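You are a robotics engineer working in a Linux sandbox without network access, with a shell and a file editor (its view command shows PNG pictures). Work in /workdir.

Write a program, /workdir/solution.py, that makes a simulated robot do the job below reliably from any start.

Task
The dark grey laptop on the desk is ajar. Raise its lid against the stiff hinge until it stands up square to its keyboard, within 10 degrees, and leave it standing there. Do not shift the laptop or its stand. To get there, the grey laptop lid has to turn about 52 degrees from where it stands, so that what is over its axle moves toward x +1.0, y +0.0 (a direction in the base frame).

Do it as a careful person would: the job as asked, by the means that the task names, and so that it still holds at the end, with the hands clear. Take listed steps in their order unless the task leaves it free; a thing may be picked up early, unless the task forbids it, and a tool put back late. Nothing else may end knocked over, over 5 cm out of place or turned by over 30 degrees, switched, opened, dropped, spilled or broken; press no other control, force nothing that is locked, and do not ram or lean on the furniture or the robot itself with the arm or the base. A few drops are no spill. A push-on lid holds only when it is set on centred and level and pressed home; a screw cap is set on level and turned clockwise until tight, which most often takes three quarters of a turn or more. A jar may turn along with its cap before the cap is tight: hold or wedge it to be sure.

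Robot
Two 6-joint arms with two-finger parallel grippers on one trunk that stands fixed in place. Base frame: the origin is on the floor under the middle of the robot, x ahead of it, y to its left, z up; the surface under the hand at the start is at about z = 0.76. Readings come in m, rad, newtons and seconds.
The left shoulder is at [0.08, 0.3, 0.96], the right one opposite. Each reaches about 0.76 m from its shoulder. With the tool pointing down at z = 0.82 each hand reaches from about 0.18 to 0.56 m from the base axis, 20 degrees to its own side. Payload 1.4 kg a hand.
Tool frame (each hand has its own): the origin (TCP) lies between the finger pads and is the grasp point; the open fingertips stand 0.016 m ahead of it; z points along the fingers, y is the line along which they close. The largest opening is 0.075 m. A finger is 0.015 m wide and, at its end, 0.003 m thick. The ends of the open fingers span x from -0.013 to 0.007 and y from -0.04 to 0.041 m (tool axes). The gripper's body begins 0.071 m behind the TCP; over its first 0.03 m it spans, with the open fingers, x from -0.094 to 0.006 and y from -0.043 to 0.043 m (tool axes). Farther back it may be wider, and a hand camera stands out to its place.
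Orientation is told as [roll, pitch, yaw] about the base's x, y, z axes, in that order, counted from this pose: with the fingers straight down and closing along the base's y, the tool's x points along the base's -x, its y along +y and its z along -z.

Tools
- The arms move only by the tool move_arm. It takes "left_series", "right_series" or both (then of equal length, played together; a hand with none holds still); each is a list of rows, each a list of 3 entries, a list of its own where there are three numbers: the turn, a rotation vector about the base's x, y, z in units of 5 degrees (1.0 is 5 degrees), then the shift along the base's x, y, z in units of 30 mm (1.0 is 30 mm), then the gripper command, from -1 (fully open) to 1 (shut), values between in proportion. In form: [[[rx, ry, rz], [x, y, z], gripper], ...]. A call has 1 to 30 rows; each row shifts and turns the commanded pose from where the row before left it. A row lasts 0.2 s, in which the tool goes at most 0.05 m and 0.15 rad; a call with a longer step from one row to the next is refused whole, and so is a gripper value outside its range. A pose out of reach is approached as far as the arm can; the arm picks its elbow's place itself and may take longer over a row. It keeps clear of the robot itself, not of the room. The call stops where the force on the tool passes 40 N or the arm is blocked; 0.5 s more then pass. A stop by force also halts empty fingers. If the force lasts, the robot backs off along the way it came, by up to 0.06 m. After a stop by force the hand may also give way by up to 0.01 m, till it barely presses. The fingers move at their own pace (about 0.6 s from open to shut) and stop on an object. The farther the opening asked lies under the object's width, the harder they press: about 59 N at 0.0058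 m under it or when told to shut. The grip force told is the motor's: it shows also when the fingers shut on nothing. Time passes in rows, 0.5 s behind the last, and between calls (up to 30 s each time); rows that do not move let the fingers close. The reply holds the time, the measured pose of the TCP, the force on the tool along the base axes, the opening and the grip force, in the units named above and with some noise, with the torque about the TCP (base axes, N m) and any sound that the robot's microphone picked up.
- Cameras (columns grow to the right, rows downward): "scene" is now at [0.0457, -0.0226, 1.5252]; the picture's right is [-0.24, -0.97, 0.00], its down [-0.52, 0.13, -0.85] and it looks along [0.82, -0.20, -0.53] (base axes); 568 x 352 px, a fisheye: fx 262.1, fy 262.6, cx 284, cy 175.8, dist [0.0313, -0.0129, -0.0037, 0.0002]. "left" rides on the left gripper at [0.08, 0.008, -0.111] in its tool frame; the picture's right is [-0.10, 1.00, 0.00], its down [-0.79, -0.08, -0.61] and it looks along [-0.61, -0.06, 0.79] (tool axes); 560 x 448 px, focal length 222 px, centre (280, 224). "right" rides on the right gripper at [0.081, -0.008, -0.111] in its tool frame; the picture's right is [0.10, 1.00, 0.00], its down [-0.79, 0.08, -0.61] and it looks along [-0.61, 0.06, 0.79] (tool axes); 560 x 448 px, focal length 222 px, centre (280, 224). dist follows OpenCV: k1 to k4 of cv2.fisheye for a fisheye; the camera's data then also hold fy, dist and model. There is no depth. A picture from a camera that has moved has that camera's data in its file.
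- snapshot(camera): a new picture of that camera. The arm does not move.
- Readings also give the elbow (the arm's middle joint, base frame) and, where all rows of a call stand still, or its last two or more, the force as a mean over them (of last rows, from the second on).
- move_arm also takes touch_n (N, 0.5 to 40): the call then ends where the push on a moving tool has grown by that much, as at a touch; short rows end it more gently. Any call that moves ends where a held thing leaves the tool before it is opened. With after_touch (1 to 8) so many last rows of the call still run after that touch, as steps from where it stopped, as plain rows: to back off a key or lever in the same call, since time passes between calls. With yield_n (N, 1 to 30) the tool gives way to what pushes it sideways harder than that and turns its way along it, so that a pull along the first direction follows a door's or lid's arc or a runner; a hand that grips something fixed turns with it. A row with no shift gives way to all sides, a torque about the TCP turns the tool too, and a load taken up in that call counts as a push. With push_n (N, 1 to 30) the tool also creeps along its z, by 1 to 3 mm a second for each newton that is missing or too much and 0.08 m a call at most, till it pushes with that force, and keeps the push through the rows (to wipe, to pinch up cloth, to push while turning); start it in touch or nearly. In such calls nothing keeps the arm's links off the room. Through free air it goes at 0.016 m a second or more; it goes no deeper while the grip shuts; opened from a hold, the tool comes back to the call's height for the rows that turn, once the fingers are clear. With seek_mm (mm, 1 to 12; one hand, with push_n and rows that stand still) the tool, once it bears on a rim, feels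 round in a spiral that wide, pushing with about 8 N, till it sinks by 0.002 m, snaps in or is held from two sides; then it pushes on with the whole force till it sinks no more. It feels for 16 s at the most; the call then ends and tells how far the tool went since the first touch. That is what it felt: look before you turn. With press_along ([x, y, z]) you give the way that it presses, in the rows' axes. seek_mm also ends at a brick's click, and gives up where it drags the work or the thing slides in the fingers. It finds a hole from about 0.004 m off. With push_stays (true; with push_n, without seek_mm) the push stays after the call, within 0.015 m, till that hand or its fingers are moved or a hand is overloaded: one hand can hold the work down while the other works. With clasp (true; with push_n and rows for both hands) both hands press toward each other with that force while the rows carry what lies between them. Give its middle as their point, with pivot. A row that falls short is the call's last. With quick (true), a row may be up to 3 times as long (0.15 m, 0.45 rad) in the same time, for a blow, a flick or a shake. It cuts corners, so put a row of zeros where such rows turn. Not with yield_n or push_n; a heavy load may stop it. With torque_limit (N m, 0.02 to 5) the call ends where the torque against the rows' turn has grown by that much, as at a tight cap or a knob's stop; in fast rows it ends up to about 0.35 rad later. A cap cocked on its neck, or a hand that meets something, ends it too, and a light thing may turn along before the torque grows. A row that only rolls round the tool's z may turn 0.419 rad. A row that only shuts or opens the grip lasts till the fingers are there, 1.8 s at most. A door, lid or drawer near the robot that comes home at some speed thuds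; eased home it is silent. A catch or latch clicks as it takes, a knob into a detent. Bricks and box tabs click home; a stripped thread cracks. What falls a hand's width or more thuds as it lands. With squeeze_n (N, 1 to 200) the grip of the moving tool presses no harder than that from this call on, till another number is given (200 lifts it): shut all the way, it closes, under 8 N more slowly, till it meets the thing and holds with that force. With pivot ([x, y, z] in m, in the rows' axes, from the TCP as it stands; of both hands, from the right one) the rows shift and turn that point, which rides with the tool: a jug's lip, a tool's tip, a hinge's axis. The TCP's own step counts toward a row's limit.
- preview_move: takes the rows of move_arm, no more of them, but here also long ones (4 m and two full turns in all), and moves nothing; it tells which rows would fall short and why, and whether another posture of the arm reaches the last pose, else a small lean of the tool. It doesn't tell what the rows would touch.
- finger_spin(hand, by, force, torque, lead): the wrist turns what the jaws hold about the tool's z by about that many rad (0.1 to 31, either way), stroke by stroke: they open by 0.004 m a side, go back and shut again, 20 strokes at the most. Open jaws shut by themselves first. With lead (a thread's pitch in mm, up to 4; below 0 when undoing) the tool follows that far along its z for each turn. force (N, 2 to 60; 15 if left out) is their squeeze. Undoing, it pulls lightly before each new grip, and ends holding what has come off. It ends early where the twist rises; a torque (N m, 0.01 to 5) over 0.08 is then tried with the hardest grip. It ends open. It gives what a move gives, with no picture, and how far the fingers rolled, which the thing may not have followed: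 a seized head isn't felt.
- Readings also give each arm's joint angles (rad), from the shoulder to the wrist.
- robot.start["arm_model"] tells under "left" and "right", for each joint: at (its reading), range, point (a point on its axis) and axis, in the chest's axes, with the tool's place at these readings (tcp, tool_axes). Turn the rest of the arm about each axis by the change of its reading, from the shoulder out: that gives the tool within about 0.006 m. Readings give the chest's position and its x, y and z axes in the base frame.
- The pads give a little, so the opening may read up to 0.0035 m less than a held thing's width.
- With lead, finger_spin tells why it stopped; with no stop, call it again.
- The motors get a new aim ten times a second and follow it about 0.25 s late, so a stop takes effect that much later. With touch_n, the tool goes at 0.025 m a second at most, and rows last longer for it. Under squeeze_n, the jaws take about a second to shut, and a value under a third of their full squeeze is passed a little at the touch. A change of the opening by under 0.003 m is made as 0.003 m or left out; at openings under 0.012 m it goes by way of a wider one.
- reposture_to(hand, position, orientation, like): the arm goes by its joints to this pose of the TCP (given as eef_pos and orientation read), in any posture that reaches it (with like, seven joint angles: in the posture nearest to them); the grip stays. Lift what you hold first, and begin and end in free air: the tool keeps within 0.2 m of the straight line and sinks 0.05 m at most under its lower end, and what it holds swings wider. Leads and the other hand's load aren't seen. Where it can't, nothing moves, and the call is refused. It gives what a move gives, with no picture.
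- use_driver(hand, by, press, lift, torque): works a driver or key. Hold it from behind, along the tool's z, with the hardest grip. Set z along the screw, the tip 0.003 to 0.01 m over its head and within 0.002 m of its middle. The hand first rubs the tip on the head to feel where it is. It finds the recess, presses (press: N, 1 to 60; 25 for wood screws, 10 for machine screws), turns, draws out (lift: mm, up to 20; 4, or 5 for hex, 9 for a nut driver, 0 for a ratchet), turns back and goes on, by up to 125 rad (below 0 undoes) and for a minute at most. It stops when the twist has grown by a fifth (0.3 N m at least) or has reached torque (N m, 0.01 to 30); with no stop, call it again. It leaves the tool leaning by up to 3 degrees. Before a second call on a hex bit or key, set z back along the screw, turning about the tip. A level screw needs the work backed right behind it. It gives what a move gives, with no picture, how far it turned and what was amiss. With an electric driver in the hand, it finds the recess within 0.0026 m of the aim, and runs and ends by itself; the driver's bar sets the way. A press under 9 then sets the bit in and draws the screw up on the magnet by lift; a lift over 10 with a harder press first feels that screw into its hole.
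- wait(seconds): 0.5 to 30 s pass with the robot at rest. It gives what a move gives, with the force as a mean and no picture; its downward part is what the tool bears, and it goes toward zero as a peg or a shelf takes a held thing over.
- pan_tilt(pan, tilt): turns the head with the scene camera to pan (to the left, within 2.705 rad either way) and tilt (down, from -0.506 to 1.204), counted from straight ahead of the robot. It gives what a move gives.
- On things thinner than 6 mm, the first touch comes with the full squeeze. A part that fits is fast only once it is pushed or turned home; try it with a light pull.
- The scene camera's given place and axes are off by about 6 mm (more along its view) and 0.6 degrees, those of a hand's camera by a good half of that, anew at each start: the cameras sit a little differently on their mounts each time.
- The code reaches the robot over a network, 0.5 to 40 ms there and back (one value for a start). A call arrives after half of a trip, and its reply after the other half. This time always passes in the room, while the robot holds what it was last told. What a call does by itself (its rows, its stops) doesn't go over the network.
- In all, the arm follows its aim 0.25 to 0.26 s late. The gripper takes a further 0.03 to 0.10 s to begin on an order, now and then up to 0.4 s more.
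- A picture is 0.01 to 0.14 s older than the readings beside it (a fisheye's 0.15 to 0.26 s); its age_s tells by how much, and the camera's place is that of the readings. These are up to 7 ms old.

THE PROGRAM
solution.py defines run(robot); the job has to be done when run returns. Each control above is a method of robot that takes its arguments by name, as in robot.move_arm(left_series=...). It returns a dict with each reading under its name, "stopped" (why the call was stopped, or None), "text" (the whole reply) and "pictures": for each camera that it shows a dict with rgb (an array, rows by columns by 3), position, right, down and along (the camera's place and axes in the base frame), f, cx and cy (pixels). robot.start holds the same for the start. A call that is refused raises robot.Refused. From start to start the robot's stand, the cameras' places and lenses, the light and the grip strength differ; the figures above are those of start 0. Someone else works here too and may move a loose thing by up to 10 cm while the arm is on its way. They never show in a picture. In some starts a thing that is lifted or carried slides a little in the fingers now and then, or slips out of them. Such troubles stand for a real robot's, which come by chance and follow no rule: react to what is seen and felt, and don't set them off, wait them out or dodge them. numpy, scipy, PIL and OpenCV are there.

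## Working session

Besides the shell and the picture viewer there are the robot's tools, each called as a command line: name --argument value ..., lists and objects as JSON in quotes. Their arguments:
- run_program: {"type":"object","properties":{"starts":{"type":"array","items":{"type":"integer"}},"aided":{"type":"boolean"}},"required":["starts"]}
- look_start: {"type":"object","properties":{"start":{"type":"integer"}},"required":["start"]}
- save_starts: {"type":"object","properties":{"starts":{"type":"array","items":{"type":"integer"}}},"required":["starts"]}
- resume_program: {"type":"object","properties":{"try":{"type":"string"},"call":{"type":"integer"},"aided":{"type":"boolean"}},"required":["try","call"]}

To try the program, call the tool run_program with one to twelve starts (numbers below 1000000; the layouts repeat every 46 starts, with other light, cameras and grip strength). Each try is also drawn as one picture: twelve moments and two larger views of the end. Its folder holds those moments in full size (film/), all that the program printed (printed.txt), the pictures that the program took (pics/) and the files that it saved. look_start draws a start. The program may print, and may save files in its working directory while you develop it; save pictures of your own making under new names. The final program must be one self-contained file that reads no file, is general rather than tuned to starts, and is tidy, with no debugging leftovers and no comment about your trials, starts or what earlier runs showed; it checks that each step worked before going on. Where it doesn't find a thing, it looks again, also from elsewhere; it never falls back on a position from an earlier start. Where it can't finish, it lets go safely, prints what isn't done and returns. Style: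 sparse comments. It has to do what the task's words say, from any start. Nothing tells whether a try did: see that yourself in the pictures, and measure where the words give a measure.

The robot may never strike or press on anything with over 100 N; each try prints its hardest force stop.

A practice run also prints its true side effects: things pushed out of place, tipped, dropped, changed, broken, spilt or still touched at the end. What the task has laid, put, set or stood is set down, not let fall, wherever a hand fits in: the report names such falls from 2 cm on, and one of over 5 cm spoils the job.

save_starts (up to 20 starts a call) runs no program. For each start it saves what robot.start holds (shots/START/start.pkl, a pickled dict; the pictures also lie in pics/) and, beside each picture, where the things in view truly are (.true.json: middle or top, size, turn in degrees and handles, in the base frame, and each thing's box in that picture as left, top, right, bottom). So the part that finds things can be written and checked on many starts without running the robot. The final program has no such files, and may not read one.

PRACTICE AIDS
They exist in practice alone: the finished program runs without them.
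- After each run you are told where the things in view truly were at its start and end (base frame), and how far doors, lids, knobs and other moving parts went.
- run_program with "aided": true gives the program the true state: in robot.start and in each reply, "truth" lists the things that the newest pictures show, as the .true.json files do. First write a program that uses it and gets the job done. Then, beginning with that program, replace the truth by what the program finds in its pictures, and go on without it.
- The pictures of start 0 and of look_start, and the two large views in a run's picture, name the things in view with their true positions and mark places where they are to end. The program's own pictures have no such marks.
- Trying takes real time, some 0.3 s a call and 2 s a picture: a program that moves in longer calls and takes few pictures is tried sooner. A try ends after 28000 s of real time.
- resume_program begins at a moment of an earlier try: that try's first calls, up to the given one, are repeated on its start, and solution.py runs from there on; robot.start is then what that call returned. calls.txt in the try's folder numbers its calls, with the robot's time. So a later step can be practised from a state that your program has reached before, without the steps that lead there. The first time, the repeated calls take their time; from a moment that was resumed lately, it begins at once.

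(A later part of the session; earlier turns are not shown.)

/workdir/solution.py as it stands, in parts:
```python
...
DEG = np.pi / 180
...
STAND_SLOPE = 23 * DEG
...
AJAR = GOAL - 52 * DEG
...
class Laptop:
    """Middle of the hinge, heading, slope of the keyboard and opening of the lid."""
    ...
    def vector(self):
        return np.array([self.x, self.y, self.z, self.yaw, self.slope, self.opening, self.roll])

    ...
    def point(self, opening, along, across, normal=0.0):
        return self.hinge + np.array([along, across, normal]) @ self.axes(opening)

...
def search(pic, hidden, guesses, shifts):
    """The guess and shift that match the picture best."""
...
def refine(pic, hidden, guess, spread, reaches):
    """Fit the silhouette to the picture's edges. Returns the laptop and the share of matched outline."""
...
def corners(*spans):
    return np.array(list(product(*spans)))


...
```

run_program --starts '[300,301,302,303,304,305,306,307,308,309,310,311]'

```text
start 300: the program ran to its end; ended at 101 s after 58 calls; force stops 0; side effects: none; picture: runs/040_start300/film.png
truly, at the start (base frame, m): grey laptop lid middle [0.718, 0.044, 0.898], turned to 38.0 degrees (shut 0.0, open 100.0); mouse pad middle [0.578, -0.278, 0.762], turned -98.0 degrees; computer mouse middle [0.615, -0.317, 0.781], turned -100.0 degrees; fineliner pen middle [0.671, 0.398, 0.841], turned -145.0 degrees; fineliner pen middle [0.666, 0.414, 0.844], turned 179.0 degrees; fineliner pen middle [0.685, 0.386, 0.85], turned -109.0 degrees; fineliner pen middle [0.671, 0.432, 0.847], turned 143.0 degrees; fineliner pen middle [0.686, 0.443, 0.85], turned 107.0 degrees; pen cup middle [0.695, 0.414, 0.807], turned -90.0 degrees; fineliner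 pen middle [0.719, 0.396, 0.85], turned -37.0 degrees; fineliner pen middle [0.704, 0.441, 0.841], turned 71.0 degrees; fineliner pen middle [0.725, 0.414, 0.847], turned -1.0 degrees; fineliner pen middle [0.719, 0.431, 0.844], turned 35.0 degrees; notepad middle [0.782, 0.29, 0.763], turned -96.0 degrees; grey laptop middle [0.738, 0.043, 0.827], turned -92.0 degrees; laptop stand middle [0.728, 0.044, 0.809], turned -92.0 degrees
truly, at the end (base frame, m): grey laptop lid middle [0.774, 0.042, 0.96], turned to 89.6 degrees (shut 0.0, open 100.0); mouse pad middle [0.578, -0.278, 0.762], turned -98.0 degrees; computer mouse middle [0.615, -0.317, 0.781], turned -100.0 degrees; fineliner pen middle [0.666, 0.414, 0.844], turned 179.0 degrees; fineliner pen middle [0.671, 0.398, 0.841], turned -145.0 degrees; fineliner pen middle [0.685, 0.386, 0.85], turned -109.0 degrees; fineliner pen middle [0.703, 0.387, 0.841], turned -73.0 degrees; fineliner pen middle [0.686, 0.443, 0.85], turned 107.0 degrees; fineliner pen middle [0.719, 0.396, 0.85], turned -37.0 degrees; fineliner pen middle [0.704, 0.441, 0.841], turned 71.0 degrees; fineliner pen middle [0.725, 0.414, 0.847], turned -1.0 degrees; fineliner pen middle [0.719, 0.431, 0.844], turned 35.0 degrees; pen cup middle [0.695, 0.414, 0.807], turned -90.0 degrees; notepad middle [0.782, 0.29, 0.763], turned -96.0 degrees; cat figurine middle [0.43, -0.635, 1.242], turned -160.0 degrees; grey laptop middle [0.738, 0.043, 0.827], turned -92.0 degrees
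truly, parts that move: grey laptop lid turns from 0 (shut) to 100 (open) degrees: 38 at the start, 37.6 to 89.6 on the way, 89.6 at the end; grey laptop power key slides from 0 (shut) to 2 (open) mm: -0 at the start, -0 to -0 on the way, -0 at the end
Done: the lid stands at 89 degrees.

start 301: the program ran to its end; ended at 113 s after 62 calls; force stops 0; side effects: none; picture: runs/040_start301/film.png
truly, at the start (base frame, m): grey laptop lid middle [0.718, -0.056, 0.898], turned to 38.0 degrees (shut 0.0, open 100.0); mouse pad middle [0.578, -0.378, 0.762], turned -98.0 degrees; computer mouse middle [0.615, -0.417, 0.781], turned -100.0 degrees; fineliner pen middle [0.666, 0.314, 0.844], turned 179.0 degrees; fineliner pen middle [0.671, 0.298, 0.841], turned -145.0 degrees; fineliner pen middle [0.671, 0.332, 0.847], turned 143.0 degrees; fineliner pen middle [0.685, 0.286, 0.85], turned -109.0 degrees; fineliner pen middle [0.703, 0.287, 0.841], turned -73.0 degrees; pen cup middle [0.695, 0.314, 0.807], turned -90.0 degrees; fineliner pen middle [0.704, 0.341, 0.841], turned 71.0 degrees; fineliner pen middle [0.719, 0.331, 0.844], turned 35.0 degrees; fineliner pen middle [0.725, 0.314, 0.847], turned -1.0 degrees; headset middle [0.731, 0.53, 0.781], turned -80.0 degrees; notepad middle [0.782, 0.19, 0.763], turned -96.0 degrees; grey laptop middle [0.738, -0.057, 0.827], turned -92.0 degrees; laptop stand middle [0.728, -0.056, 0.809], turned -92.0 degrees
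truly, at the end (base frame, m): grey laptop lid middle [0.776, -0.058, 0.96], turned to 90.4 degrees (shut 0.0, open 100.0); fineliner pen middle [0.666, 0.314, 0.844], turned 179.0 degrees; fineliner pen middle [0.671, 0.332, 0.847], turned 143.0 degrees; mouse pad middle [0.578, -0.378, 0.762], turned -98.0 degrees; fineliner pen middle [0.671, 0.298, 0.841], turned -145.0 degrees; fineliner pen middle [0.685, 0.286, 0.85], turned -109.0 degrees; fineliner pen middle [0.686, 0.343, 0.85], turned 107.0 degrees; computer mouse middle [0.615, -0.417, 0.781], turned -100.0 degrees; fineliner pen middle [0.703, 0.287, 0.841], turned -73.0 degrees; fineliner pen middle [0.704, 0.341, 0.841], turned 71.0 degrees; fineliner pen middle [0.719, 0.296, 0.85], turned -37.0 degrees; fineliner pen middle [0.719, 0.331, 0.844], turned 35.0 degrees; fineliner pen middle [0.725, 0.314, 0.847], turned -1.0 degrees; pen cup middle [0.695, 0.314, 0.807], turned -90.0 degrees; headset middle [0.731, 0.53, 0.781], turned -80.0 degrees; grey laptop middle [0.738, -0.057, 0.827], turned -92.0 degrees
truly, parts that move: grey laptop lid turns from 0 (shut) to 100 (open) degrees: 38 at the start, 37.6 to 90.4 on the way, 90.4 at the end
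Done: the lid stands at 89 degrees.

start 302: the program ran to its end; ended at 100 s after 59 calls; force stops 0; side effects: none; picture: runs/040_start302/film.png
truly, at the start (base frame, m): grey laptop lid middle [0.718, -0.006, 0.898], turned to 38.0 degrees (shut 0.0, open 100.0); mouse pad middle [0.578, -0.328, 0.762], turned -98.0 degrees; computer mouse middle [0.615, -0.367, 0.781], turned -100.0 degrees; fineliner pen middle [0.666, 0.364, 0.844], turned 179.0 degrees; fineliner pen middle [0.671, 0.348, 0.841], turned -145.0 degrees; fineliner pen middle [0.671, 0.382, 0.847], turned 143.0 degrees; fineliner pen middle [0.685, 0.336, 0.85], turned -109.0 degrees; fineliner pen middle [0.686, 0.393, 0.85], turned 107.0 degrees; fineliner pen middle [0.703, 0.337, 0.841], turned -73.0 degrees; pen cup middle [0.695, 0.364, 0.807], turned -90.0 degrees; fineliner pen middle [0.719, 0.381, 0.844], turned 35.0 degrees; fineliner pen middle [0.725, 0.364, 0.847], turned -1.0 degrees; notepad middle [0.782, 0.24, 0.763], turned -96.0 degrees; grey laptop power key middle [0.792, -0.161, 0.86], slid to -0.0 (shut 0.0, open 0.002); headset middle [0.731, 0.58, 0.781], turned -80.0 degrees; round speaker middle [0.805, 0.435, 0.78], turned -90.0 degrees
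truly, at the end (base frame, m): grey laptop lid middle [0.776, -0.008, 0.961], turned to 90.9 degrees (shut 0.0, open 100.0); mouse pad middle [0.578, -0.328, 0.762], turned -98.0 degrees; computer mouse middle [0.615, -0.367, 0.781], turned -100.0 degrees; fineliner pen middle [0.666, 0.364, 0.844], turned 179.0 degrees; fineliner pen middle [0.671, 0.348, 0.841], turned -145.0 degrees; fineliner pen middle [0.685, 0.336, 0.85], turned -109.0 degrees; fineliner pen middle [0.671, 0.382, 0.847], turned 143.0 degrees; fineliner pen middle [0.686, 0.393, 0.85], turned 107.0 degrees; fineliner pen middle [0.703, 0.337, 0.841], turned -73.0 degrees; fineliner pen middle [0.719, 0.346, 0.85], turned -37.0 degrees; fineliner pen middle [0.704, 0.391, 0.841], turned 71.0 degrees; fineliner pen middle [0.725, 0.364, 0.847], turned -1.0 degrees; pen cup middle [0.695, 0.364, 0.807], turned -90.0 degrees; fineliner pen middle [0.719, 0.381, 0.844], turned 35.0 degrees; notepad middle [0.782, 0.24, 0.763], turned -96.0 degrees; headset middle [0.731, 0.58, 0.781], turned -80.0 degrees
truly, parts that move: grey laptop lid turns from 0 (shut) to 100 (open) degrees: 38 at the start, 37.6 to 90.9 on the way, 90.9 at the end; grey laptop power key slides from 0 (shut) to 2 (open) mm: -0 at the start, -0 to -0 on the way, -0 at the end
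Done: the lid stands at 90 degrees.

start 303: the program ran to its end; ended at 106 s after 61 calls; force stops 0; side effects: none; picture: runs/040_start303/film.png
truly, at the start (base frame, m): grey laptop lid middle [0.718, 0.044, 0.898], turned to 38.0 degrees (shut 0.0, open 100.0); mouse pad middle [0.578, -0.278, 0.762], turned -98.0 degrees; computer mouse middle [0.615, -0.317, 0.781], turned -100.0 degrees; fineliner pen middle [0.671, 0.398, 0.841], turned -145.0 degrees; fineliner pen middle [0.666, 0.414, 0.844], turned 179.0 degrees; fineliner pen middle [0.685, 0.386, 0.85], turned -109.0 degrees; fineliner pen middle [0.671, 0.432, 0.847], turned 143.0 degrees; fineliner pen middle [0.703, 0.387, 0.841], turned -73.0 degrees; fineliner pen middle [0.686, 0.443, 0.85], turned 107.0 degrees; pen cup middle [0.695, 0.414, 0.807], turned -90.0 degrees; fineliner pen middle [0.719, 0.396, 0.85], turned -37.0 degrees; fineliner pen middle [0.704, 0.441, 0.841], turned 71.0 degrees; fineliner pen middle [0.725, 0.414, 0.847], turned -1.0 degrees; fineliner pen middle [0.719, 0.431, 0.844], turned 35.0 degrees; notepad middle [0.782, 0.29, 0.763], turned -96.0 degrees; grey laptop middle [0.738, 0.043, 0.827], turned -92.0 degrees
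truly, at the end (base frame, m): grey laptop lid middle [0.777, 0.042, 0.961], turned to 91.2 degrees (shut 0.0, open 100.0); mouse pad middle [0.578, -0.278, 0.762], turned -98.0 degrees; computer mouse middle [0.615, -0.317, 0.781], turned -100.0 degrees; fineliner pen middle [0.671, 0.398, 0.841], turned -145.0 degrees; fineliner pen middle [0.666, 0.414, 0.844], turned 179.0 degrees; fineliner pen middle [0.685, 0.386, 0.85], turned -109.0 degrees; fineliner pen middle [0.671, 0.432, 0.847], turned 143.0 degrees; fineliner pen middle [0.703, 0.387, 0.841], turned -73.0 degrees; fineliner pen middle [0.686, 0.443, 0.85], turned 107.0 degrees; fineliner pen middle [0.719, 0.396, 0.85], turned -37.0 degrees; fineliner pen middle [0.704, 0.441, 0.841], turned 71.0 degrees; fineliner pen middle [0.725, 0.414, 0.847], turned -1.0 degrees; pen cup middle [0.695, 0.414, 0.807], turned -90.0 degrees; fineliner pen middle [0.719, 0.431, 0.844], turned 35.0 degrees; notepad middle [0.782, 0.29, 0.763], turned -96.0 degrees; grey laptop middle [0.738, 0.043, 0.827], turned -92.0 degrees
truly, parts that move: grey laptop lid turns from 0 (shut) to 100 (open) degrees: 38 at the start, 37.6 to 91.2 on the way, 91.2 at the end; grey laptop power key slides from 0 (shut) to 2 (open) mm: -0 at the start, -0 to -0 on the way, -0 at the end
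Done: the lid stands at 90 degrees.

start 304: the program ran to its end; ended at 124 s after 65 calls; force stops 0; side effects: none; picture: runs/040_start304/film.png
truly, at the start (base frame, m): grey laptop lid middle [0.718, -0.056, 0.898], turned to 38.0 degrees (shut 0.0, open 100.0); mouse pad middle [0.578, -0.378, 0.762], turned -98.0 degrees; fineliner pen middle [0.666, 0.314, 0.844], turned 179.0 degrees; fineliner pen middle [0.671, 0.298, 0.841], turned -145.0 degrees; fineliner pen middle [0.671, 0.332, 0.847], turned 143.0 degrees; fineliner pen middle [0.685, 0.286, 0.85], turned -109.0 degrees; fineliner pen middle [0.703, 0.287, 0.841], turned -73.0 degrees; pen cup middle [0.695, 0.314, 0.807], turned -90.0 degrees; fineliner pen middle [0.704, 0.341, 0.841], turned 71.0 degrees; fineliner pen middle [0.719, 0.331, 0.844], turned 35.0 degrees; fineliner pen middle [0.725, 0.314, 0.847], turned -1.0 degrees; headset middle [0.731, 0.53, 0.781], turned -80.0 degrees; notepad middle [0.782, 0.19, 0.763], turned -96.0 degrees; grey laptop middle [0.738, -0.057, 0.827], turned -92.0 degrees; laptop stand middle [0.728, -0.056, 0.809], turned -92.0 degrees; round speaker middle [0.805, 0.385, 0.78], turned -90.0 degrees
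truly, at the end (base frame, m): grey laptop lid middle [0.778, -0.058, 0.961], turned to 91.4 degrees (shut 0.0, open 100.0); fineliner pen middle [0.666, 0.314, 0.844], turned 179.0 degrees; fineliner pen middle [0.671, 0.332, 0.847], turned 143.0 degrees; fineliner pen middle [0.671, 0.298, 0.841], turned -145.0 degrees; mouse pad middle [0.578, -0.378, 0.762], turned -98.0 degrees; fineliner pen middle [0.685, 0.286, 0.85], turned -109.0 degrees; fineliner pen middle [0.686, 0.343, 0.85], turned 107.0 degrees; computer mouse middle [0.615, -0.417, 0.781], turned -100.0 degrees; fineliner pen middle [0.703, 0.287, 0.841], turned -73.0 degrees; fineliner pen middle [0.704, 0.341, 0.841], turned 71.0 degrees; fineliner pen middle [0.719, 0.296, 0.85], turned -37.0 degrees; fineliner pen middle [0.719, 0.331, 0.844], turned 35.0 degrees; fineliner pen middle [0.725, 0.314, 0.847], turned -1.0 degrees; pen cup middle [0.695, 0.314, 0.807], turned -90.0 degrees; headset middle [0.731, 0.53, 0.781], turned -80.0 degrees; grey laptop middle [0.739, -0.056, 0.827], turned -92.0 degrees
truly, parts that move: grey laptop lid turns from 0 (shut) to 100 (open) degrees: 38 at the start, 37.6 to 91.4 on the way, 91.4 at the end
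Done: the lid stands at 91 degrees.

start 305: the program ran to its end; ended at 124 s after 65 calls; force stops 0; side effects: none; picture: runs/040_start305/film.png
truly, at the start (base frame, m): grey laptop lid middle [0.718, -0.006, 0.898], turned to 38.0 degrees (shut 0.0, open 100.0); mouse pad middle [0.578, -0.328, 0.762], turned -98.0 degrees; computer mouse middle [0.615, -0.367, 0.781], turned -100.0 degrees; fineliner pen middle [0.666, 0.364, 0.844], turned 179.0 degrees; fineliner pen middle [0.671, 0.348, 0.841], turned -145.0 degrees; fineliner pen middle [0.671, 0.382, 0.847], turned 143.0 degrees; fineliner pen middle [0.685, 0.336, 0.85], turned -109.0 degrees; fineliner pen middle [0.686, 0.393, 0.85], turned 107.0 degrees; fineliner pen middle [0.703, 0.337, 0.841], turned -73.0 degrees; pen cup middle [0.695, 0.364, 0.807], turned -90.0 degrees; fineliner pen middle [0.719, 0.346, 0.85], turned -37.0 degrees; fineliner pen middle [0.719, 0.381, 0.844], turned 35.0 degrees; fineliner pen middle [0.725, 0.364, 0.847], turned -1.0 degrees; notepad middle [0.782, 0.24, 0.763], turned -96.0 degrees; headset middle [0.731, 0.58, 0.781], turned -80.0 degrees; round speaker middle [0.805, 0.435, 0.78], turned -90.0 degrees
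truly, at the end (base frame, m): grey laptop lid middle [0.77, -0.008, 0.958], turned to 86.5 degrees (shut 0.0, open 100.0); mouse pad middle [0.578, -0.328, 0.762], turned -98.0 degrees; fineliner pen middle [0.666, 0.364, 0.844], turned 179.0 degrees; computer mouse middle [0.615, -0.367, 0.781], turned -100.0 degrees; fineliner pen middle [0.671, 0.348, 0.841], turned -145.0 degrees; fineliner pen middle [0.671, 0.382, 0.847], turned 143.0 degrees; fineliner pen middle [0.685, 0.336, 0.85], turned -109.0 degrees; fineliner pen middle [0.686, 0.393, 0.85], turned 107.0 degrees; fineliner pen middle [0.703, 0.337, 0.841], turned -73.0 degrees; fineliner pen middle [0.719, 0.346, 0.85], turned -37.0 degrees; fineliner pen middle [0.704, 0.391, 0.841], turned 71.0 degrees; fineliner pen middle [0.725, 0.364, 0.847], turned -1.0 degrees; fineliner pen middle [0.719, 0.381, 0.844], turned 35.0 degrees; pen cup middle [0.695, 0.364, 0.807], turned -90.0 degrees; notepad middle [0.782, 0.24, 0.763], turned -96.0 degrees; headset middle [0.731, 0.58, 0.781], turned -80.0 degrees
truly, parts that move: grey laptop lid turns from 0 (shut) to 100 (open) degrees: 38 at the start, 37.6 to 86.5 on the way, 86.5 at the end
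Done: the lid stands at 86 degrees.

start 306: the program ran to its end; ended at 112 s after 62 calls; force stops 0; side effects: none; picture: runs/040_start306/film.png
truly, at the start (base frame, m): grey laptop lid middle [0.718, 0.044, 0.898], turned to 38.0 degrees (shut 0.0, open 100.0); mouse pad middle [0.578, -0.278, 0.762], turned -98.0 degrees; computer mouse middle [0.615, -0.317, 0.781], turned -100.0 degrees; fineliner pen middle [0.666, 0.414, 0.844], turned 179.0 degrees; fineliner pen middle [0.685, 0.386, 0.85], turned -109.0 degrees; fineliner pen middle [0.671, 0.432, 0.847], turned 143.0 degrees; fineliner pen middle [0.703, 0.387, 0.841], turned -73.0 degrees; fineliner pen middle [0.686, 0.443, 0.85], turned 107.0 degrees; pen cup middle [0.695, 0.414, 0.807], turned -90.0 degrees; fineliner pen middle [0.704, 0.441, 0.841], turned 71.0 degrees; fineliner pen middle [0.725, 0.414, 0.847], turned -1.0 degrees; fineliner pen middle [0.719, 0.431, 0.844], turned 35.0 degrees; notepad middle [0.782, 0.29, 0.763], turned -96.0 degrees; grey laptop middle [0.738, 0.043, 0.827], turned -92.0 degrees; laptop stand middle [0.728, 0.044, 0.809], turned -92.0 degrees; grey laptop power key middle [0.792, -0.111, 0.86], slid to -0.0 (shut 0.0, open 0.002)
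truly, at the end (base frame, m): grey laptop lid middle [0.776, 0.042, 0.96], turned to 90.9 degrees (shut 0.0, open 100.0); mouse pad middle [0.578, -0.278, 0.762], turned -98.0 degrees; computer mouse middle [0.615, -0.317, 0.781], turned -100.0 degrees; fineliner pen middle [0.671, 0.398, 0.841], turned -145.0 degrees; fineliner pen middle [0.666, 0.414, 0.844], turned 179.0 degrees; fineliner pen middle [0.685, 0.386, 0.85], turned -109.0 degrees; fineliner pen middle [0.671, 0.432, 0.847], turned 143.0 degrees; fineliner pen middle [0.703, 0.387, 0.841], turned -73.0 degrees; fineliner pen middle [0.686, 0.443, 0.85], turned 107.0 degrees; fineliner pen middle [0.719, 0.396, 0.85], turned -37.0 degrees; fineliner pen middle [0.704, 0.441, 0.841], turned 71.0 degrees; pen cup middle [0.695, 0.414, 0.807], turned -90.0 degrees; fineliner pen middle [0.725, 0.414, 0.847], turned -1.0 degrees; fineliner pen middle [0.719, 0.431, 0.844], turned 35.0 degrees; notepad middle [0.782, 0.29, 0.763], turned -96.0 degrees; cat figurine middle [0.43, -0.635, 1.242], turned -160.0 degrees
truly, parts that move: grey laptop lid turns from 0 (shut) to 100 (open) degrees: 38 at the start, 37.6 to 90.9 on the way, 90.9 at the end; grey laptop power key slides from 0 (shut) to 2 (open) mm: -0 at the start, -0 to -0 on the way, -0 at the end
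Done: the lid stands at 90 degrees.

start 307: the program ran to its end; ended at 129 s after 66 calls; force stops 0; side effects: none; picture: runs/040_start307/film.png
truly, at the start (base frame, m): grey laptop lid middle [0.718, -0.056, 0.898], turned to 38.0 degrees (shut 0.0, open 100.0); mouse pad middle [0.578, -0.378, 0.762], turned -98.0 degrees; fineliner pen middle [0.666, 0.314, 0.844], turned 179.0 degrees; fineliner pen middle [0.671, 0.298, 0.841], turned -145.0 degrees; fineliner pen middle [0.671, 0.332, 0.847], turned 143.0 degrees; fineliner pen middle [0.685, 0.286, 0.85], turned -109.0 degrees; fineliner pen middle [0.703, 0.287, 0.841], turned -73.0 degrees; pen cup middle [0.695, 0.314, 0.807], turned -90.0 degrees; fineliner pen middle [0.704, 0.341, 0.841], turned 71.0 degrees; fineliner pen middle [0.719, 0.296, 0.85], turned -37.0 degrees; fineliner pen middle [0.719, 0.331, 0.844], turned 35.0 degrees; fineliner pen middle [0.725, 0.314, 0.847], turned -1.0 degrees; headset middle [0.731, 0.53, 0.781], turned -80.0 degrees; grey laptop power key middle [0.792, -0.211, 0.86], slid to -0.0 (shut 0.0, open 0.002); notepad middle [0.782, 0.19, 0.763], turned -96.0 degrees; grey laptop middle [0.738, -0.057, 0.827], turned -92.0 degrees
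truly, at the end (base frame, m): grey laptop lid middle [0.767, -0.06, 0.959], turned to 87.9 degrees (shut 0.0, open 100.0); fineliner pen middle [0.666, 0.314, 0.844], turned 179.0 degrees; fineliner pen middle [0.671, 0.298, 0.841], turned -145.0 degrees; fineliner pen middle [0.671, 0.332, 0.847], turned 143.0 degrees; mouse pad middle [0.578, -0.378, 0.762], turned -98.0 degrees; fineliner pen middle [0.685, 0.286, 0.85], turned -109.0 degrees; fineliner pen middle [0.686, 0.343, 0.85], turned 107.0 degrees; computer mouse middle [0.615, -0.417, 0.781], turned -100.0 degrees; fineliner pen middle [0.703, 0.287, 0.841], turned -73.0 degrees; fineliner pen middle [0.704, 0.341, 0.841], turned 71.0 degrees; fineliner pen middle [0.719, 0.296, 0.85], turned -37.0 degrees; fineliner pen middle [0.719, 0.331, 0.844], turned 35.0 degrees; fineliner pen middle [0.725, 0.314, 0.847], turned -1.0 degrees; pen cup middle [0.695, 0.314, 0.807], turned -90.0 degrees; headset middle [0.731, 0.53, 0.781], turned -80.0 degrees; notepad middle [0.782, 0.19, 0.763], turned -96.0 degrees
truly, parts that move: grey laptop lid turns from 0 (shut) to 100 (open) degrees: 38 at the start, 37.6 to 87.9 on the way, 87.9 at the end; grey laptop power key slides from 0 (shut) to 2 (open) mm: -0 at the start, -0 to -0 on the way, -0 at the end
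Done: the lid stands at 87 degrees.

start 308: the program ran to its end; ended at 102 s after 60 calls; force stops 0; side effects: none; picture: runs/040_start308/film.png
truly, at the start (base frame, m): grey laptop lid middle [0.718, -0.006, 0.898], turned to 38.0 degrees (shut 0.0, open 100.0); mouse pad middle [0.578, -0.328, 0.762], turned -98.0 degrees; computer mouse middle [0.615, -0.367, 0.781], turned -100.0 degrees; fineliner pen middle [0.671, 0.348, 0.841], turned -145.0 degrees; fineliner pen middle [0.671, 0.382, 0.847], turned 143.0 degrees; fineliner pen middle [0.685, 0.336, 0.85], turned -109.0 degrees; fineliner pen middle [0.686, 0.393, 0.85], turned 107.0 degrees; pen cup middle [0.695, 0.364, 0.807], turned -90.0 degrees; fineliner pen middle [0.725, 0.364, 0.847], turned -1.0 degrees; notepad middle [0.782, 0.24, 0.763], turned -96.0 degrees; grey laptop power key middle [0.792, -0.161, 0.86], slid to -0.0 (shut 0.0, open 0.002); headset middle [0.731, 0.58, 0.781], turned -80.0 degrees; round speaker middle [0.805, 0.435, 0.78], turned -90.0 degrees
truly, at the end (base frame, m): grey laptop lid middle [0.781, -0.007, 0.959], turned to 88.7 degrees (shut 0.0, open 100.0); mouse pad middle [0.578, -0.328, 0.762], turned -98.0 degrees; fineliner pen middle [0.666, 0.364, 0.844], turned 179.0 degrees; fineliner pen middle [0.671, 0.348, 0.841], turned -145.0 degrees; computer mouse middle [0.615, -0.367, 0.781], turned -100.0 degrees; fineliner pen middle [0.671, 0.382, 0.847], turned 143.0 degrees; fineliner pen middle [0.685, 0.336, 0.85], turned -109.0 degrees; fineliner pen middle [0.686, 0.393, 0.85], turned 107.0 degrees; fineliner pen middle [0.703, 0.337, 0.841], turned -73.0 degrees; fineliner pen middle [0.719, 0.346, 0.85],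 turned -37.0 degrees; fineliner pen middle [0.704, 0.391, 0.841], turned 71.0 degrees; fineliner pen middle [0.719, 0.381, 0.844], turned 35.0 degrees; fineliner pen middle [0.725, 0.364, 0.847], turned -1.0 degrees; pen cup middle [0.695, 0.364, 0.807], turned -90.0 degrees; notepad middle [0.782, 0.24, 0.763], turned -96.0 degrees; headset middle [0.731, 0.58, 0.781], turned -80.0 degrees
truly, parts that move: grey laptop lid turns from 0 (shut) to 100 (open) degrees: 38 at the start, 37.6 to 88.7 on the way, 88.7 at the end; grey laptop power key slides from 0 (shut) to 2 (open) mm: -0 at the start, -0 to -0 on the way, -0 at the end
Done: the lid stands at 88 degrees.

start 309: the program ran to its end; ended at 128 s after 66 calls; force stops 0; side effects: none; picture: runs/040_start309/film.png
truly, at the start (base frame, m): grey laptop lid middle [0.718, -0.056, 0.898], turned to 38.0 degrees (shut 0.0, open 100.0); mouse pad middle [0.578, -0.378, 0.762], turned -98.0 degrees; computer mouse middle [0.615, -0.417, 0.781], turned -100.0 degrees; fineliner pen middle [0.666, 0.314, 0.844], turned 179.0 degrees; fineliner pen middle [0.671, 0.298, 0.841], turned -145.0 degrees; fineliner pen middle [0.671, 0.332, 0.847], turned 143.0 degrees; fineliner pen middle [0.685, 0.286, 0.85], turned -109.0 degrees; fineliner pen middle [0.703, 0.287, 0.841], turned -73.0 degrees; pen cup middle [0.695, 0.314, 0.807], turned -90.0 degrees; fineliner pen middle [0.719, 0.331, 0.844], turned 35.0 degrees; fineliner pen middle [0.725, 0.314, 0.847], turned -1.0 degrees; headset middle [0.731, 0.53, 0.781], turned -80.0 degrees; notepad middle [0.782, 0.19, 0.763], turned -96.0 degrees; grey laptop middle [0.738, -0.057, 0.827], turned -92.0 degrees; laptop stand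 middle [0.728, -0.056, 0.809], turned -92.0 degrees; round speaker middle [0.805, 0.385, 0.78], turned -90.0 degrees
truly, at the end (base frame, m): grey laptop lid middle [0.773, -0.059, 0.96], turned to 90.4 degrees (shut 0.0, open 100.0); fineliner pen middle [0.666, 0.314, 0.844], turned 179.0 degrees; mouse pad middle [0.578, -0.378, 0.762], turned -98.0 degrees; fineliner pen middle [0.671, 0.332, 0.847], turned 143.0 degrees; fineliner pen middle [0.671, 0.298, 0.841], turned -145.0 degrees; fineliner pen middle [0.685, 0.286, 0.85], turned -109.0 degrees; fineliner pen middle [0.686, 0.343, 0.85], turned 107.0 degrees; computer mouse middle [0.615, -0.417, 0.781], turned -100.0 degrees; fineliner pen middle [0.703, 0.287, 0.841], turned -73.0 degrees; fineliner pen middle [0.704, 0.341, 0.841], turned 71.0 degrees; fineliner pen middle [0.719, 0.296, 0.85], turned -37.0 degrees; fineliner pen middle [0.719, 0.331, 0.844], turned 35.0 degrees; fineliner pen middle [0.725, 0.314, 0.847], turned -1.0 degrees; pen cup middle [0.695, 0.314, 0.807], turned -90.0 degrees; headset middle [0.731, 0.53, 0.781], turned -80.0 degrees; grey laptop middle [0.736, -0.057, 0.827], turned -92.0 degrees
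truly, parts that move: grey laptop lid turns from 0 (shut) to 100 (open) degrees: 38 at the start, 37.6 to 90.4 on the way, 90.4 at the end
Done: the lid stands at 90 degrees.

start 310: the program ran to its end; ended at 115 s after 64 calls; force stops 0; side effects: none; picture: runs/040_start310/film.png
truly, at the start (base frame, m): grey laptop lid middle [0.718, -0.006, 0.898], turned to 38.0 degrees (shut 0.0, open 100.0); mouse pad middle [0.578, -0.328, 0.762], turned -98.0 degrees; computer mouse middle [0.615, -0.367, 0.781], turned -100.0 degrees; fineliner pen middle [0.666, 0.364, 0.844], turned 179.0 degrees; fineliner pen middle [0.671, 0.348, 0.841], turned -145.0 degrees; fineliner pen middle [0.671, 0.382, 0.847], turned 143.0 degrees; fineliner pen middle [0.685, 0.336, 0.85], turned -109.0 degrees; fineliner pen middle [0.686, 0.393, 0.85], turned 107.0 degrees; fineliner pen middle [0.703, 0.337, 0.841], turned -73.0 degrees; pen cup middle [0.695, 0.364, 0.807], turned -90.0 degrees; fineliner pen middle [0.719, 0.381, 0.844], turned 35.0 degrees; fineliner pen middle [0.725, 0.364, 0.847], turned -1.0 degrees; notepad middle [0.782, 0.24, 0.763], turned -96.0 degrees; headset middle [0.731, 0.58, 0.781], turned -80.0 degrees; round speaker middle [0.805, 0.435, 0.78], turned -90.0 degrees
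truly, at the end (base frame, m): grey laptop lid middle [0.774, -0.008, 0.959], turned to 89.2 degrees (shut 0.0, open 100.0); mouse pad middle [0.578, -0.328, 0.762], turned -98.0 degrees; fineliner pen middle [0.666, 0.364, 0.844], turned 179.0 degrees; fineliner pen middle [0.671, 0.348, 0.841], turned -145.0 degrees; computer mouse middle [0.615, -0.367, 0.781], turned -100.0 degrees; fineliner pen middle [0.671, 0.382, 0.847], turned 143.0 degrees; fineliner pen middle [0.685, 0.336, 0.85], turned -109.0 degrees; fineliner pen middle [0.686, 0.393, 0.85], turned 107.0 degrees; fineliner pen middle [0.703, 0.337, 0.841], turned -73.0 degrees; fineliner pen middle [0.719, 0.346, 0.85], turned -37.0 degrees; fineliner pen middle [0.704, 0.391, 0.841], turned 71.0 degrees; fineliner pen middle [0.719, 0.381, 0.844], turned 35.0 degrees; fineliner pen middle [0.725, 0.364, 0.847], turned -1.0 degrees; pen cup middle [0.695, 0.364, 0.807], turned -90.0 degrees; notepad middle [0.782, 0.24, 0.763], turned -96.0 degrees; headset middle [0.731, 0.58, 0.781], turned -80.0 degrees
truly, parts that move: grey laptop lid turns from 0 (shut) to 100 (open) degrees: 38 at the start, 37.6 to 89.2 on the way, 89.2 at the end
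Done: the lid stands at 88 degrees.

start 311: the program ran to its end; ended at 127 s after 66 calls; force stops 0; side effects: none; picture: runs/040_start311/film.png
truly, at the start (base frame, m): grey laptop lid middle [0.718, -0.006, 0.898], turned to 38.0 degrees (shut 0.0, open 100.0); mouse pad middle [0.578, -0.328, 0.762], turned -98.0 degrees; computer mouse middle [0.615, -0.367, 0.781], turned -100.0 degrees; fineliner pen middle [0.671, 0.348, 0.841], turned -145.0 degrees; fineliner pen middle [0.685, 0.336, 0.85], turned -109.0 degrees; fineliner pen middle [0.686, 0.393, 0.85], turned 107.0 degrees; fineliner pen middle [0.703, 0.337, 0.841], turned -73.0 degrees; pen cup middle [0.695, 0.364, 0.807], turned -90.0 degrees; fineliner pen middle [0.719, 0.381, 0.844], turned 35.0 degrees; fineliner pen middle [0.725, 0.364, 0.847], turned -1.0 degrees; notepad middle [0.782, 0.24, 0.763], turned -96.0 degrees; headset middle [0.731, 0.58, 0.781], turned -80.0 degrees; round speaker middle [0.805, 0.435, 0.78], turned -90.0 degrees
truly, at the end (base frame, m): grey laptop lid middle [0.774, -0.008, 0.959], turned to 89.0 degrees (shut 0.0, open 100.0); mouse pad middle [0.578, -0.328, 0.762], turned -98.0 degrees; fineliner pen middle [0.666, 0.364, 0.844], turned 179.0 degrees; fineliner pen middle [0.671, 0.348, 0.841], turned -145.0 degrees; computer mouse middle [0.615, -0.367, 0.781], turned -100.0 degrees; fineliner pen middle [0.671, 0.382, 0.847], turned 143.0 degrees; fineliner pen middle [0.685, 0.336, 0.85], turned -109.0 degrees; fineliner pen middle [0.686, 0.393, 0.85], turned 107.0 degrees; fineliner pen middle [0.703, 0.337, 0.841], turned -73.0 degrees; fineliner pen middle [0.719, 0.346, 0.85], turned -37.0 degrees; fineliner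 pen middle [0.704, 0.391, 0.841], turned 71.0 degrees; fineliner pen middle [0.719, 0.381, 0.844], turned 35.0 degrees; fineliner pen middle [0.725, 0.364, 0.847], turned -1.0 degrees; pen cup middle [0.695, 0.364, 0.807], turned -90.0 degrees; notepad middle [0.782, 0.24, 0.763], turned -96.0 degrees; headset middle [0.731, 0.58, 0.781], turned -80.0 degrees
truly, parts that move: grey laptop lid turns from 0 (shut) to 100 (open) degrees: 38 at the start, 37.6 to 89 on the way, 89 at the end
Done: the lid stands at 88 degrees.
```

View /workdir/runs/039_start28471/film.png

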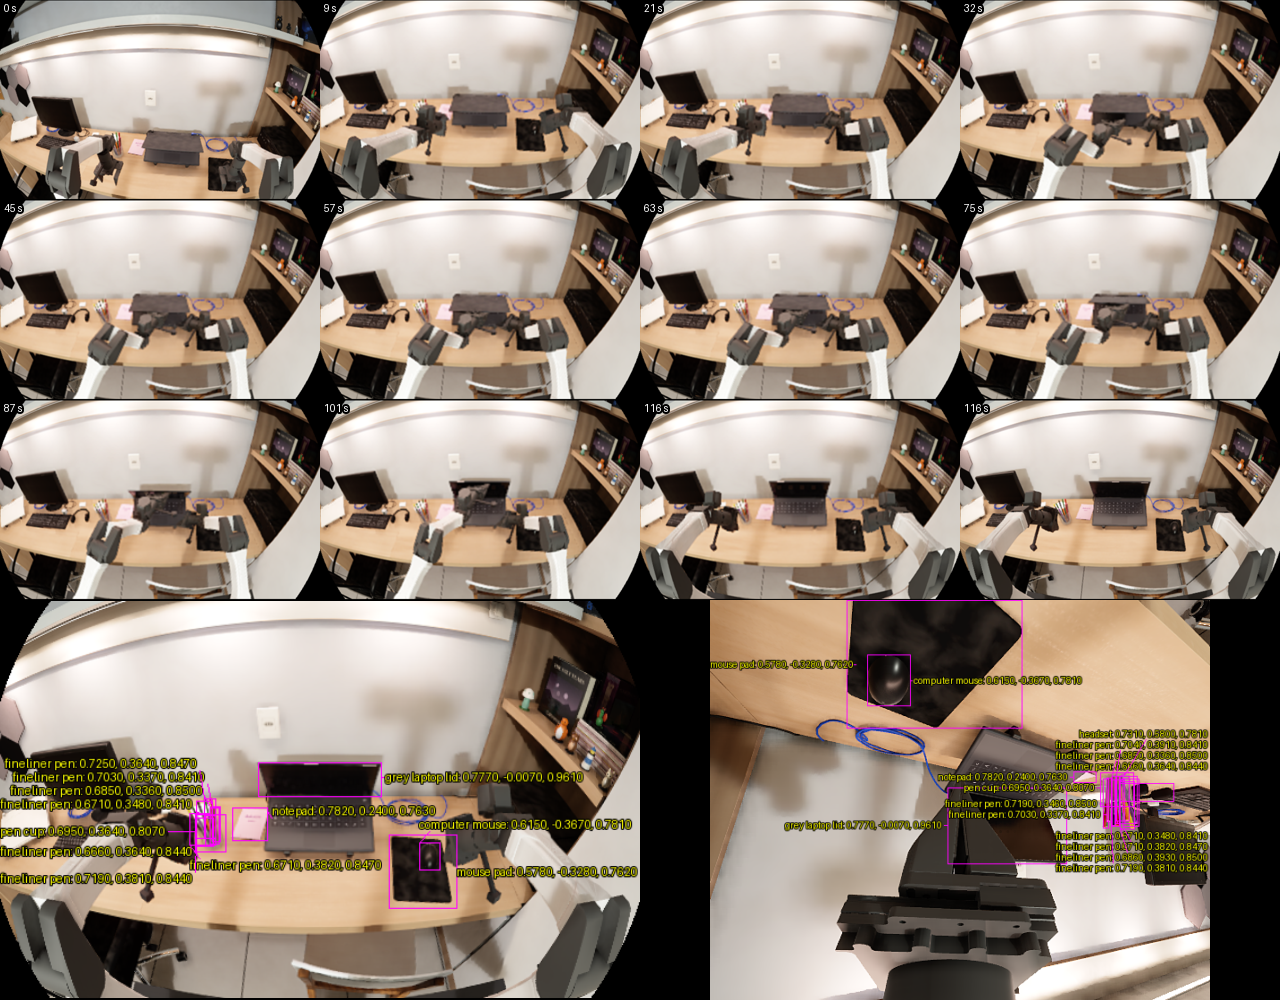

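```bash
cd /workdir && ls runs/040_start308 runs/040_start308/pics | head -40; cat runs/040_start308/calls.txt | cut -c1-160 | head -70
```

```text
runs/040_start308:
calls.txt
film
film.png
pics
printed.txt
solution.py

runs/040_start308/pics:
000_left.json
000_left.png
000_right.json
000_right.png
000_scene.json
000_scene.png
003_scene.json
003_scene.png
008_left.json
008_left.png
010_right.json
010_right.png
014_left.json
014_left.png
024_right.json
024_right.png
077_scene.json
077_scene.png
1 1.7 s pan_tilt
2 2.7 s wait
3 2.7 s snapshot
4 5.0 s move_arm
5 6.9 s move_arm
6 9.3 s move_arm
7 9.3 s snapshot
8 11.6 s move_arm
9 11.6 s snapshot
10 15.2 s move_arm
11 16.9 s move_arm
12 16.9 s snapshot
13 18.7 s move_arm
14 20.5 s move_arm
15 21.6 s move_arm
16 23.1 s move_arm
17 24.3 s move_arm
18 25.6 s move_arm
19 29.3 s move_arm
20 29.3 s snapshot
21 31.9 s move_arm
22 33.5 s move_arm
23 35.0 s move_arm
24 36.7 s move_arm
25 38.6 s move_arm
26 40.6 s move_arm
27 42.5 s move_arm
28 44.5 s move_arm
29 46.4 s move_arm
30 48.3 s move_arm
31 50.2 s move_arm
32 52.2 s move_arm
33 54.1 s move_arm
34 56.0 s move_arm
35 58.0 s move_arm
36 59.5 s move_arm
37 61.1 s move_arm
38 62.7 s move_arm
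39 64.2 s move_arm
40 65.8 s move_arm
41 67.3 s move_arm
42 68.8 s move_arm
43 70.4 s move_arm
44 71.9 s move_arm
45 73.7 s move_arm
46 75.2 s move_arm
47 77.1 s move_arm
48 79.0 s move_arm
49 81.1 s move_arm
50 83.0 s move_arm
51 85.1 s move_arm
52 87.0 s move_arm
53 89.6 s move_arm
54 90.9 s move_arm
55 95.4 s move_arm
56 96.7 s move_arm
57 99.9 s move_arm
58 100.9 s pan_tilt
59 101.9 s wait
60 101.9 s snapshot
```

View /workdir/runs/040_start308/film.png

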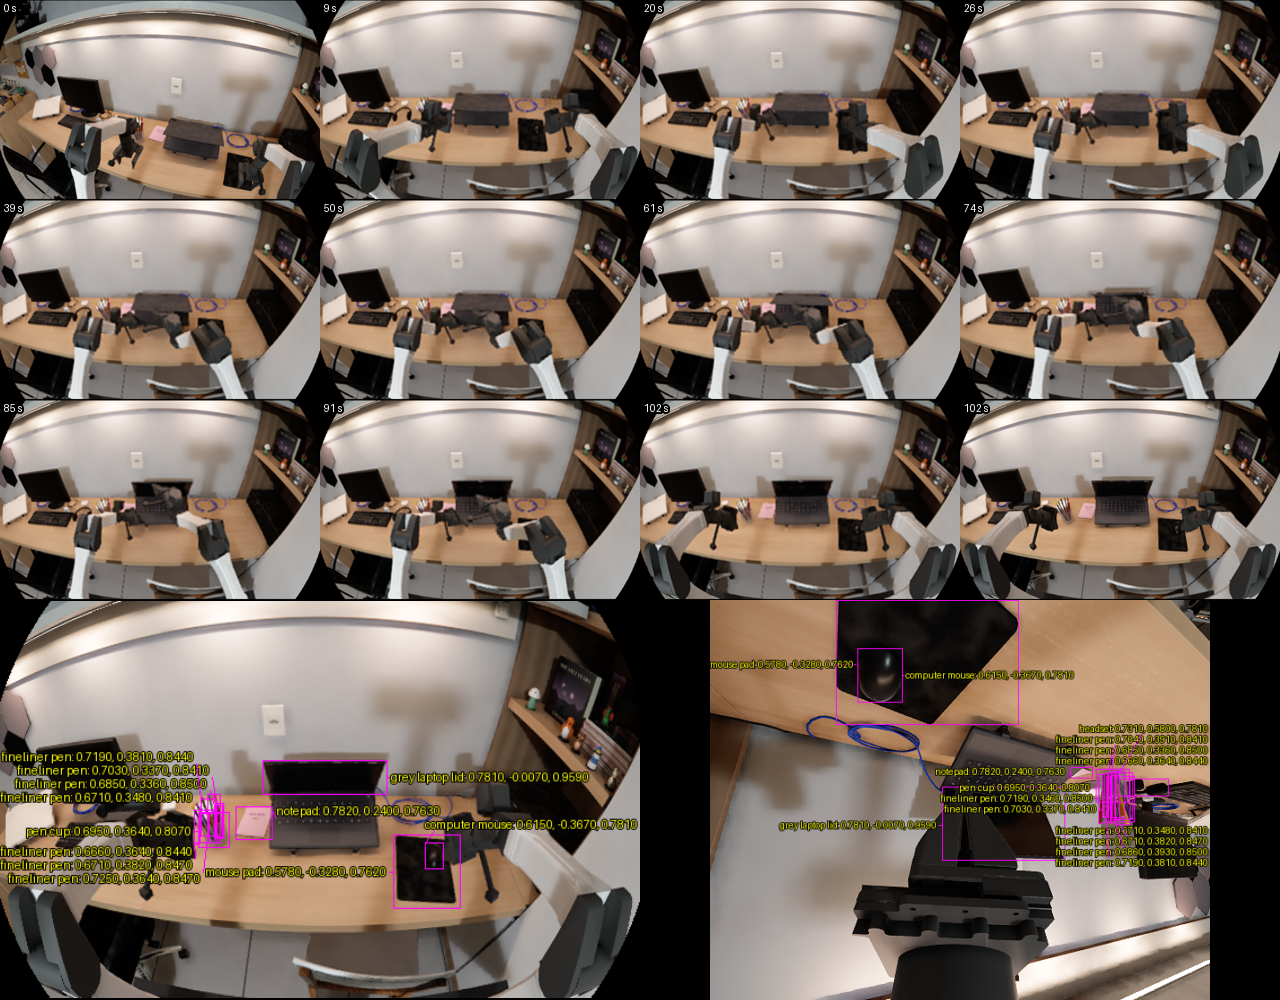

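```bash
cd /workdir && cat > dev/shift.py <<'E'
import sys,glob,json,numpy as np
from PIL import Image
sys.path.insert(0,'/workdir')
from solution import *
spread=np.array([0.03,0.03,0.008,8*DEG,1*DEG,15*DEG,0.7*DEG])
def load(p):
    d=json.load(open(p[:-4]+'.json')); d=dict(d); d['rgb']=np.array(Image.open(p).convert('RGB')); d['position']=np.array(d['position']); return d
for d in sys.argv[1:]:
    P=sorted(glob.glob(d+'/pics/*_scene.png')); a,b=load(P[1]),load(P[-1]); h=np.zeros(a['rgb'].shape[:2],np.float32)
    g=search(a,h,[Laptop(0.81,0,0.865,-2*DEG,STAND_SLOPE,AJAR)],corners(np.arange(-.03,.03,.005),np.arange(-.1,.1,.005),[0.]))
    l,m=refine(a,h,g,spread,(8,7,5,3,3)); g=Laptop(*l.vector()); g.opening=89*DEG
    s=spread.copy(); s[2]=1e-4
    e,m2=refine(b,h,g,s,(8,7,5,3,3))
    print(d[5:],len(P),'shift mm',((e.point(0,.085,0)-l.point(0,.085,0))[:2]*1e3).round(),'yaw %.1f'%((e.yaw-l.yaw)/DEG),'match %.2f %.2f'%(m,m2))
E
python dev/shift.py runs/039* runs/040*
```

```text
039_start1337 3 shift mm [-1.  0.] yaw 0.2 match 0.91 0.87
039_start15033 3 shift mm [-1.  0.] yaw -0.2 match 0.91 0.86
039_start212 3 shift mm [-2.  0.] yaw 0.4 match 0.90 0.92
039_start2604 3 shift mm [-1. -0.] yaw -0.3 match 0.89 0.89
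039_start28471 3 shift mm [ 0. -0.] yaw 0.4 match 0.90 0.89
039_start314159 3 shift mm [-1. -0.] yaw 0.0 match 0.88 0.86
039_start4051 3 shift mm [-2.  0.] yaw 0.1 match 0.91 0.87
039_start50266 3 shift mm [-1. -0.] yaw -0.0 match 0.92 0.95
039_start73905 3 shift mm [-2.  0.] yaw 0.2 match 0.92 0.92
039_start7788 3 shift mm [-2.  0.] yaw 0.1 match 0.91 0.89
039_start862240 3 shift mm [-2.  0.] yaw -0.2 match 0.91 0.92
039_start9120 3 shift mm [-1.  0.] yaw -0.1 match 0.91 0.85
040_start300 3 shift mm [-1. -0.] yaw -0.1 match 0.91 0.89
040_start301 3 shift mm [-1. -0.] yaw -0.0 match 0.91 0.88
040_start302 3 shift mm [-2. -0.] yaw -0.1 match 0.93 0.87
040_start303 3 shift mm [-1.  0.] yaw -0.1 match 0.92 0.88
040_start304 3 shift mm [-0. -0.] yaw 0.1 match 0.90 0.87
040_start305 3 shift mm [-1. -1.] yaw 0.1 match 0.88 0.94
040_start306 3 shift mm [-2. -0.] yaw -0.0 match 0.93 0.88
040_start307 3 shift mm [-5. -5.] yaw 4.1 match 0.89 0.95
040_start308 3 shift mm [ 7. -1.] yaw 3.5 match 0.92 0.90
040_start309 3 shift mm [-3. -0.] yaw -0.5 match 0.89 0.88
040_start310 3 shift mm [-1. -0.] yaw -0.2 match 0.93 0.88
040_start311 3 shift mm [-2. -0.] yaw -0.1 match 0.93 0.92
```

```bash
cd /workdir && cp solution.py dev/final_v1.py && cat > solution.py <<'E'
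def run(robot):
    for t in robot.start.get("truth", []):
        if "laptop" in t["name"] and "key" not in t["name"] and "plug" not in t["name"]:
            print({k: t[k] for k in t if k in ("name", "centre", "pivot", "axis", "now", "turn", "yaw")})
E
tail -3 runs/040_start307/calls.txt
```

```text
64 128.2 s pan_tilt
65 129.2 s wait
66 129.2 s snapshot
```

resume_program --try "040_start307" --call 66 --aided true

```text
start 307: the program ran to its end; ended at 129 s after 0 calls; force stops 0; side effects: none; picture: runs/041_start307/film.png
truly, at the start (base frame, m): grey laptop lid middle [0.718, -0.056, 0.898], turned to 38.0 degrees (shut 0.0, open 100.0); mouse pad middle [0.578, -0.378, 0.762], turned -98.0 degrees; fineliner pen middle [0.666, 0.314, 0.844], turned 179.0 degrees; fineliner pen middle [0.671, 0.298, 0.841], turned -145.0 degrees; fineliner pen middle [0.671, 0.332, 0.847], turned 143.0 degrees; fineliner pen middle [0.685, 0.286, 0.85], turned -109.0 degrees; fineliner pen middle [0.703, 0.287, 0.841], turned -73.0 degrees; pen cup middle [0.695, 0.314, 0.807], turned -90.0 degrees; fineliner pen middle [0.704, 0.341, 0.841], turned 71.0 degrees; fineliner pen middle [0.719, 0.296, 0.85], turned -37.0 degrees; fineliner pen middle [0.719, 0.331, 0.844], turned 35.0 degrees; fineliner pen middle [0.725, 0.314, 0.847], turned -1.0 degrees; headset middle [0.731, 0.53, 0.781], turned -80.0 degrees; grey laptop power key middle [0.792, -0.211, 0.86], slid to -0.0 (shut 0.0, open 0.002); notepad middle [0.782, 0.19, 0.763], turned -96.0 degrees; grey laptop middle [0.738, -0.057, 0.827], turned -92.0 degrees
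truly, at the end (base frame, m): grey laptop lid middle [0.767, -0.06, 0.959], turned to 87.9 degrees (shut 0.0, open 100.0); fineliner pen middle [0.666, 0.314, 0.844], turned 179.0 degrees; fineliner pen middle [0.671, 0.298, 0.841], turned -145.0 degrees; fineliner pen middle [0.671, 0.332, 0.847], turned 143.0 degrees; mouse pad middle [0.578, -0.378, 0.762], turned -98.0 degrees; fineliner pen middle [0.685, 0.286, 0.85], turned -109.0 degrees; fineliner pen middle [0.686, 0.343, 0.85], turned 107.0 degrees; computer mouse middle [0.615, -0.417, 0.781], turned -100.0 degrees; fineliner pen middle [0.703, 0.287, 0.841], turned -73.0 degrees; fineliner pen middle [0.704, 0.341, 0.841], turned 71.0 degrees; fineliner pen middle [0.719, 0.296, 0.85], turned -37.0 degrees; fineliner pen middle [0.719, 0.331, 0.844], turned 35.0 degrees; fineliner pen middle [0.725, 0.314, 0.847], turned -1.0 degrees; pen cup middle [0.695, 0.314, 0.807], turned -90.0 degrees; grey laptop power key middle [0.797, -0.212, 0.859], slid to -0.0 (shut 0.0, open 0.002); headset middle [0.731, 0.53, 0.781], turned -80.0 degrees
truly, parts that move: grey laptop lid turns from 0 (shut) to 100 (open) degrees: 38 at the start, 37.6 to 87.9 on the way, 87.9 at the end; grey laptop power key slides from 0 (shut) to 2 (open) mm: -0 at the start, -0 to -0 on the way, -0 at the end
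{'name': 'grey laptop lid', 'centre': [0.767, -0.06, 0.959], 'axis': [-0.03, 1.0, 0.0], 'pivot': [0.806, -0.059, 0.87], 'now': 87.9}
{'name': 'grey laptop', 'centre': [0.733, -0.061, 0.827], 'yaw': -88.0}
```

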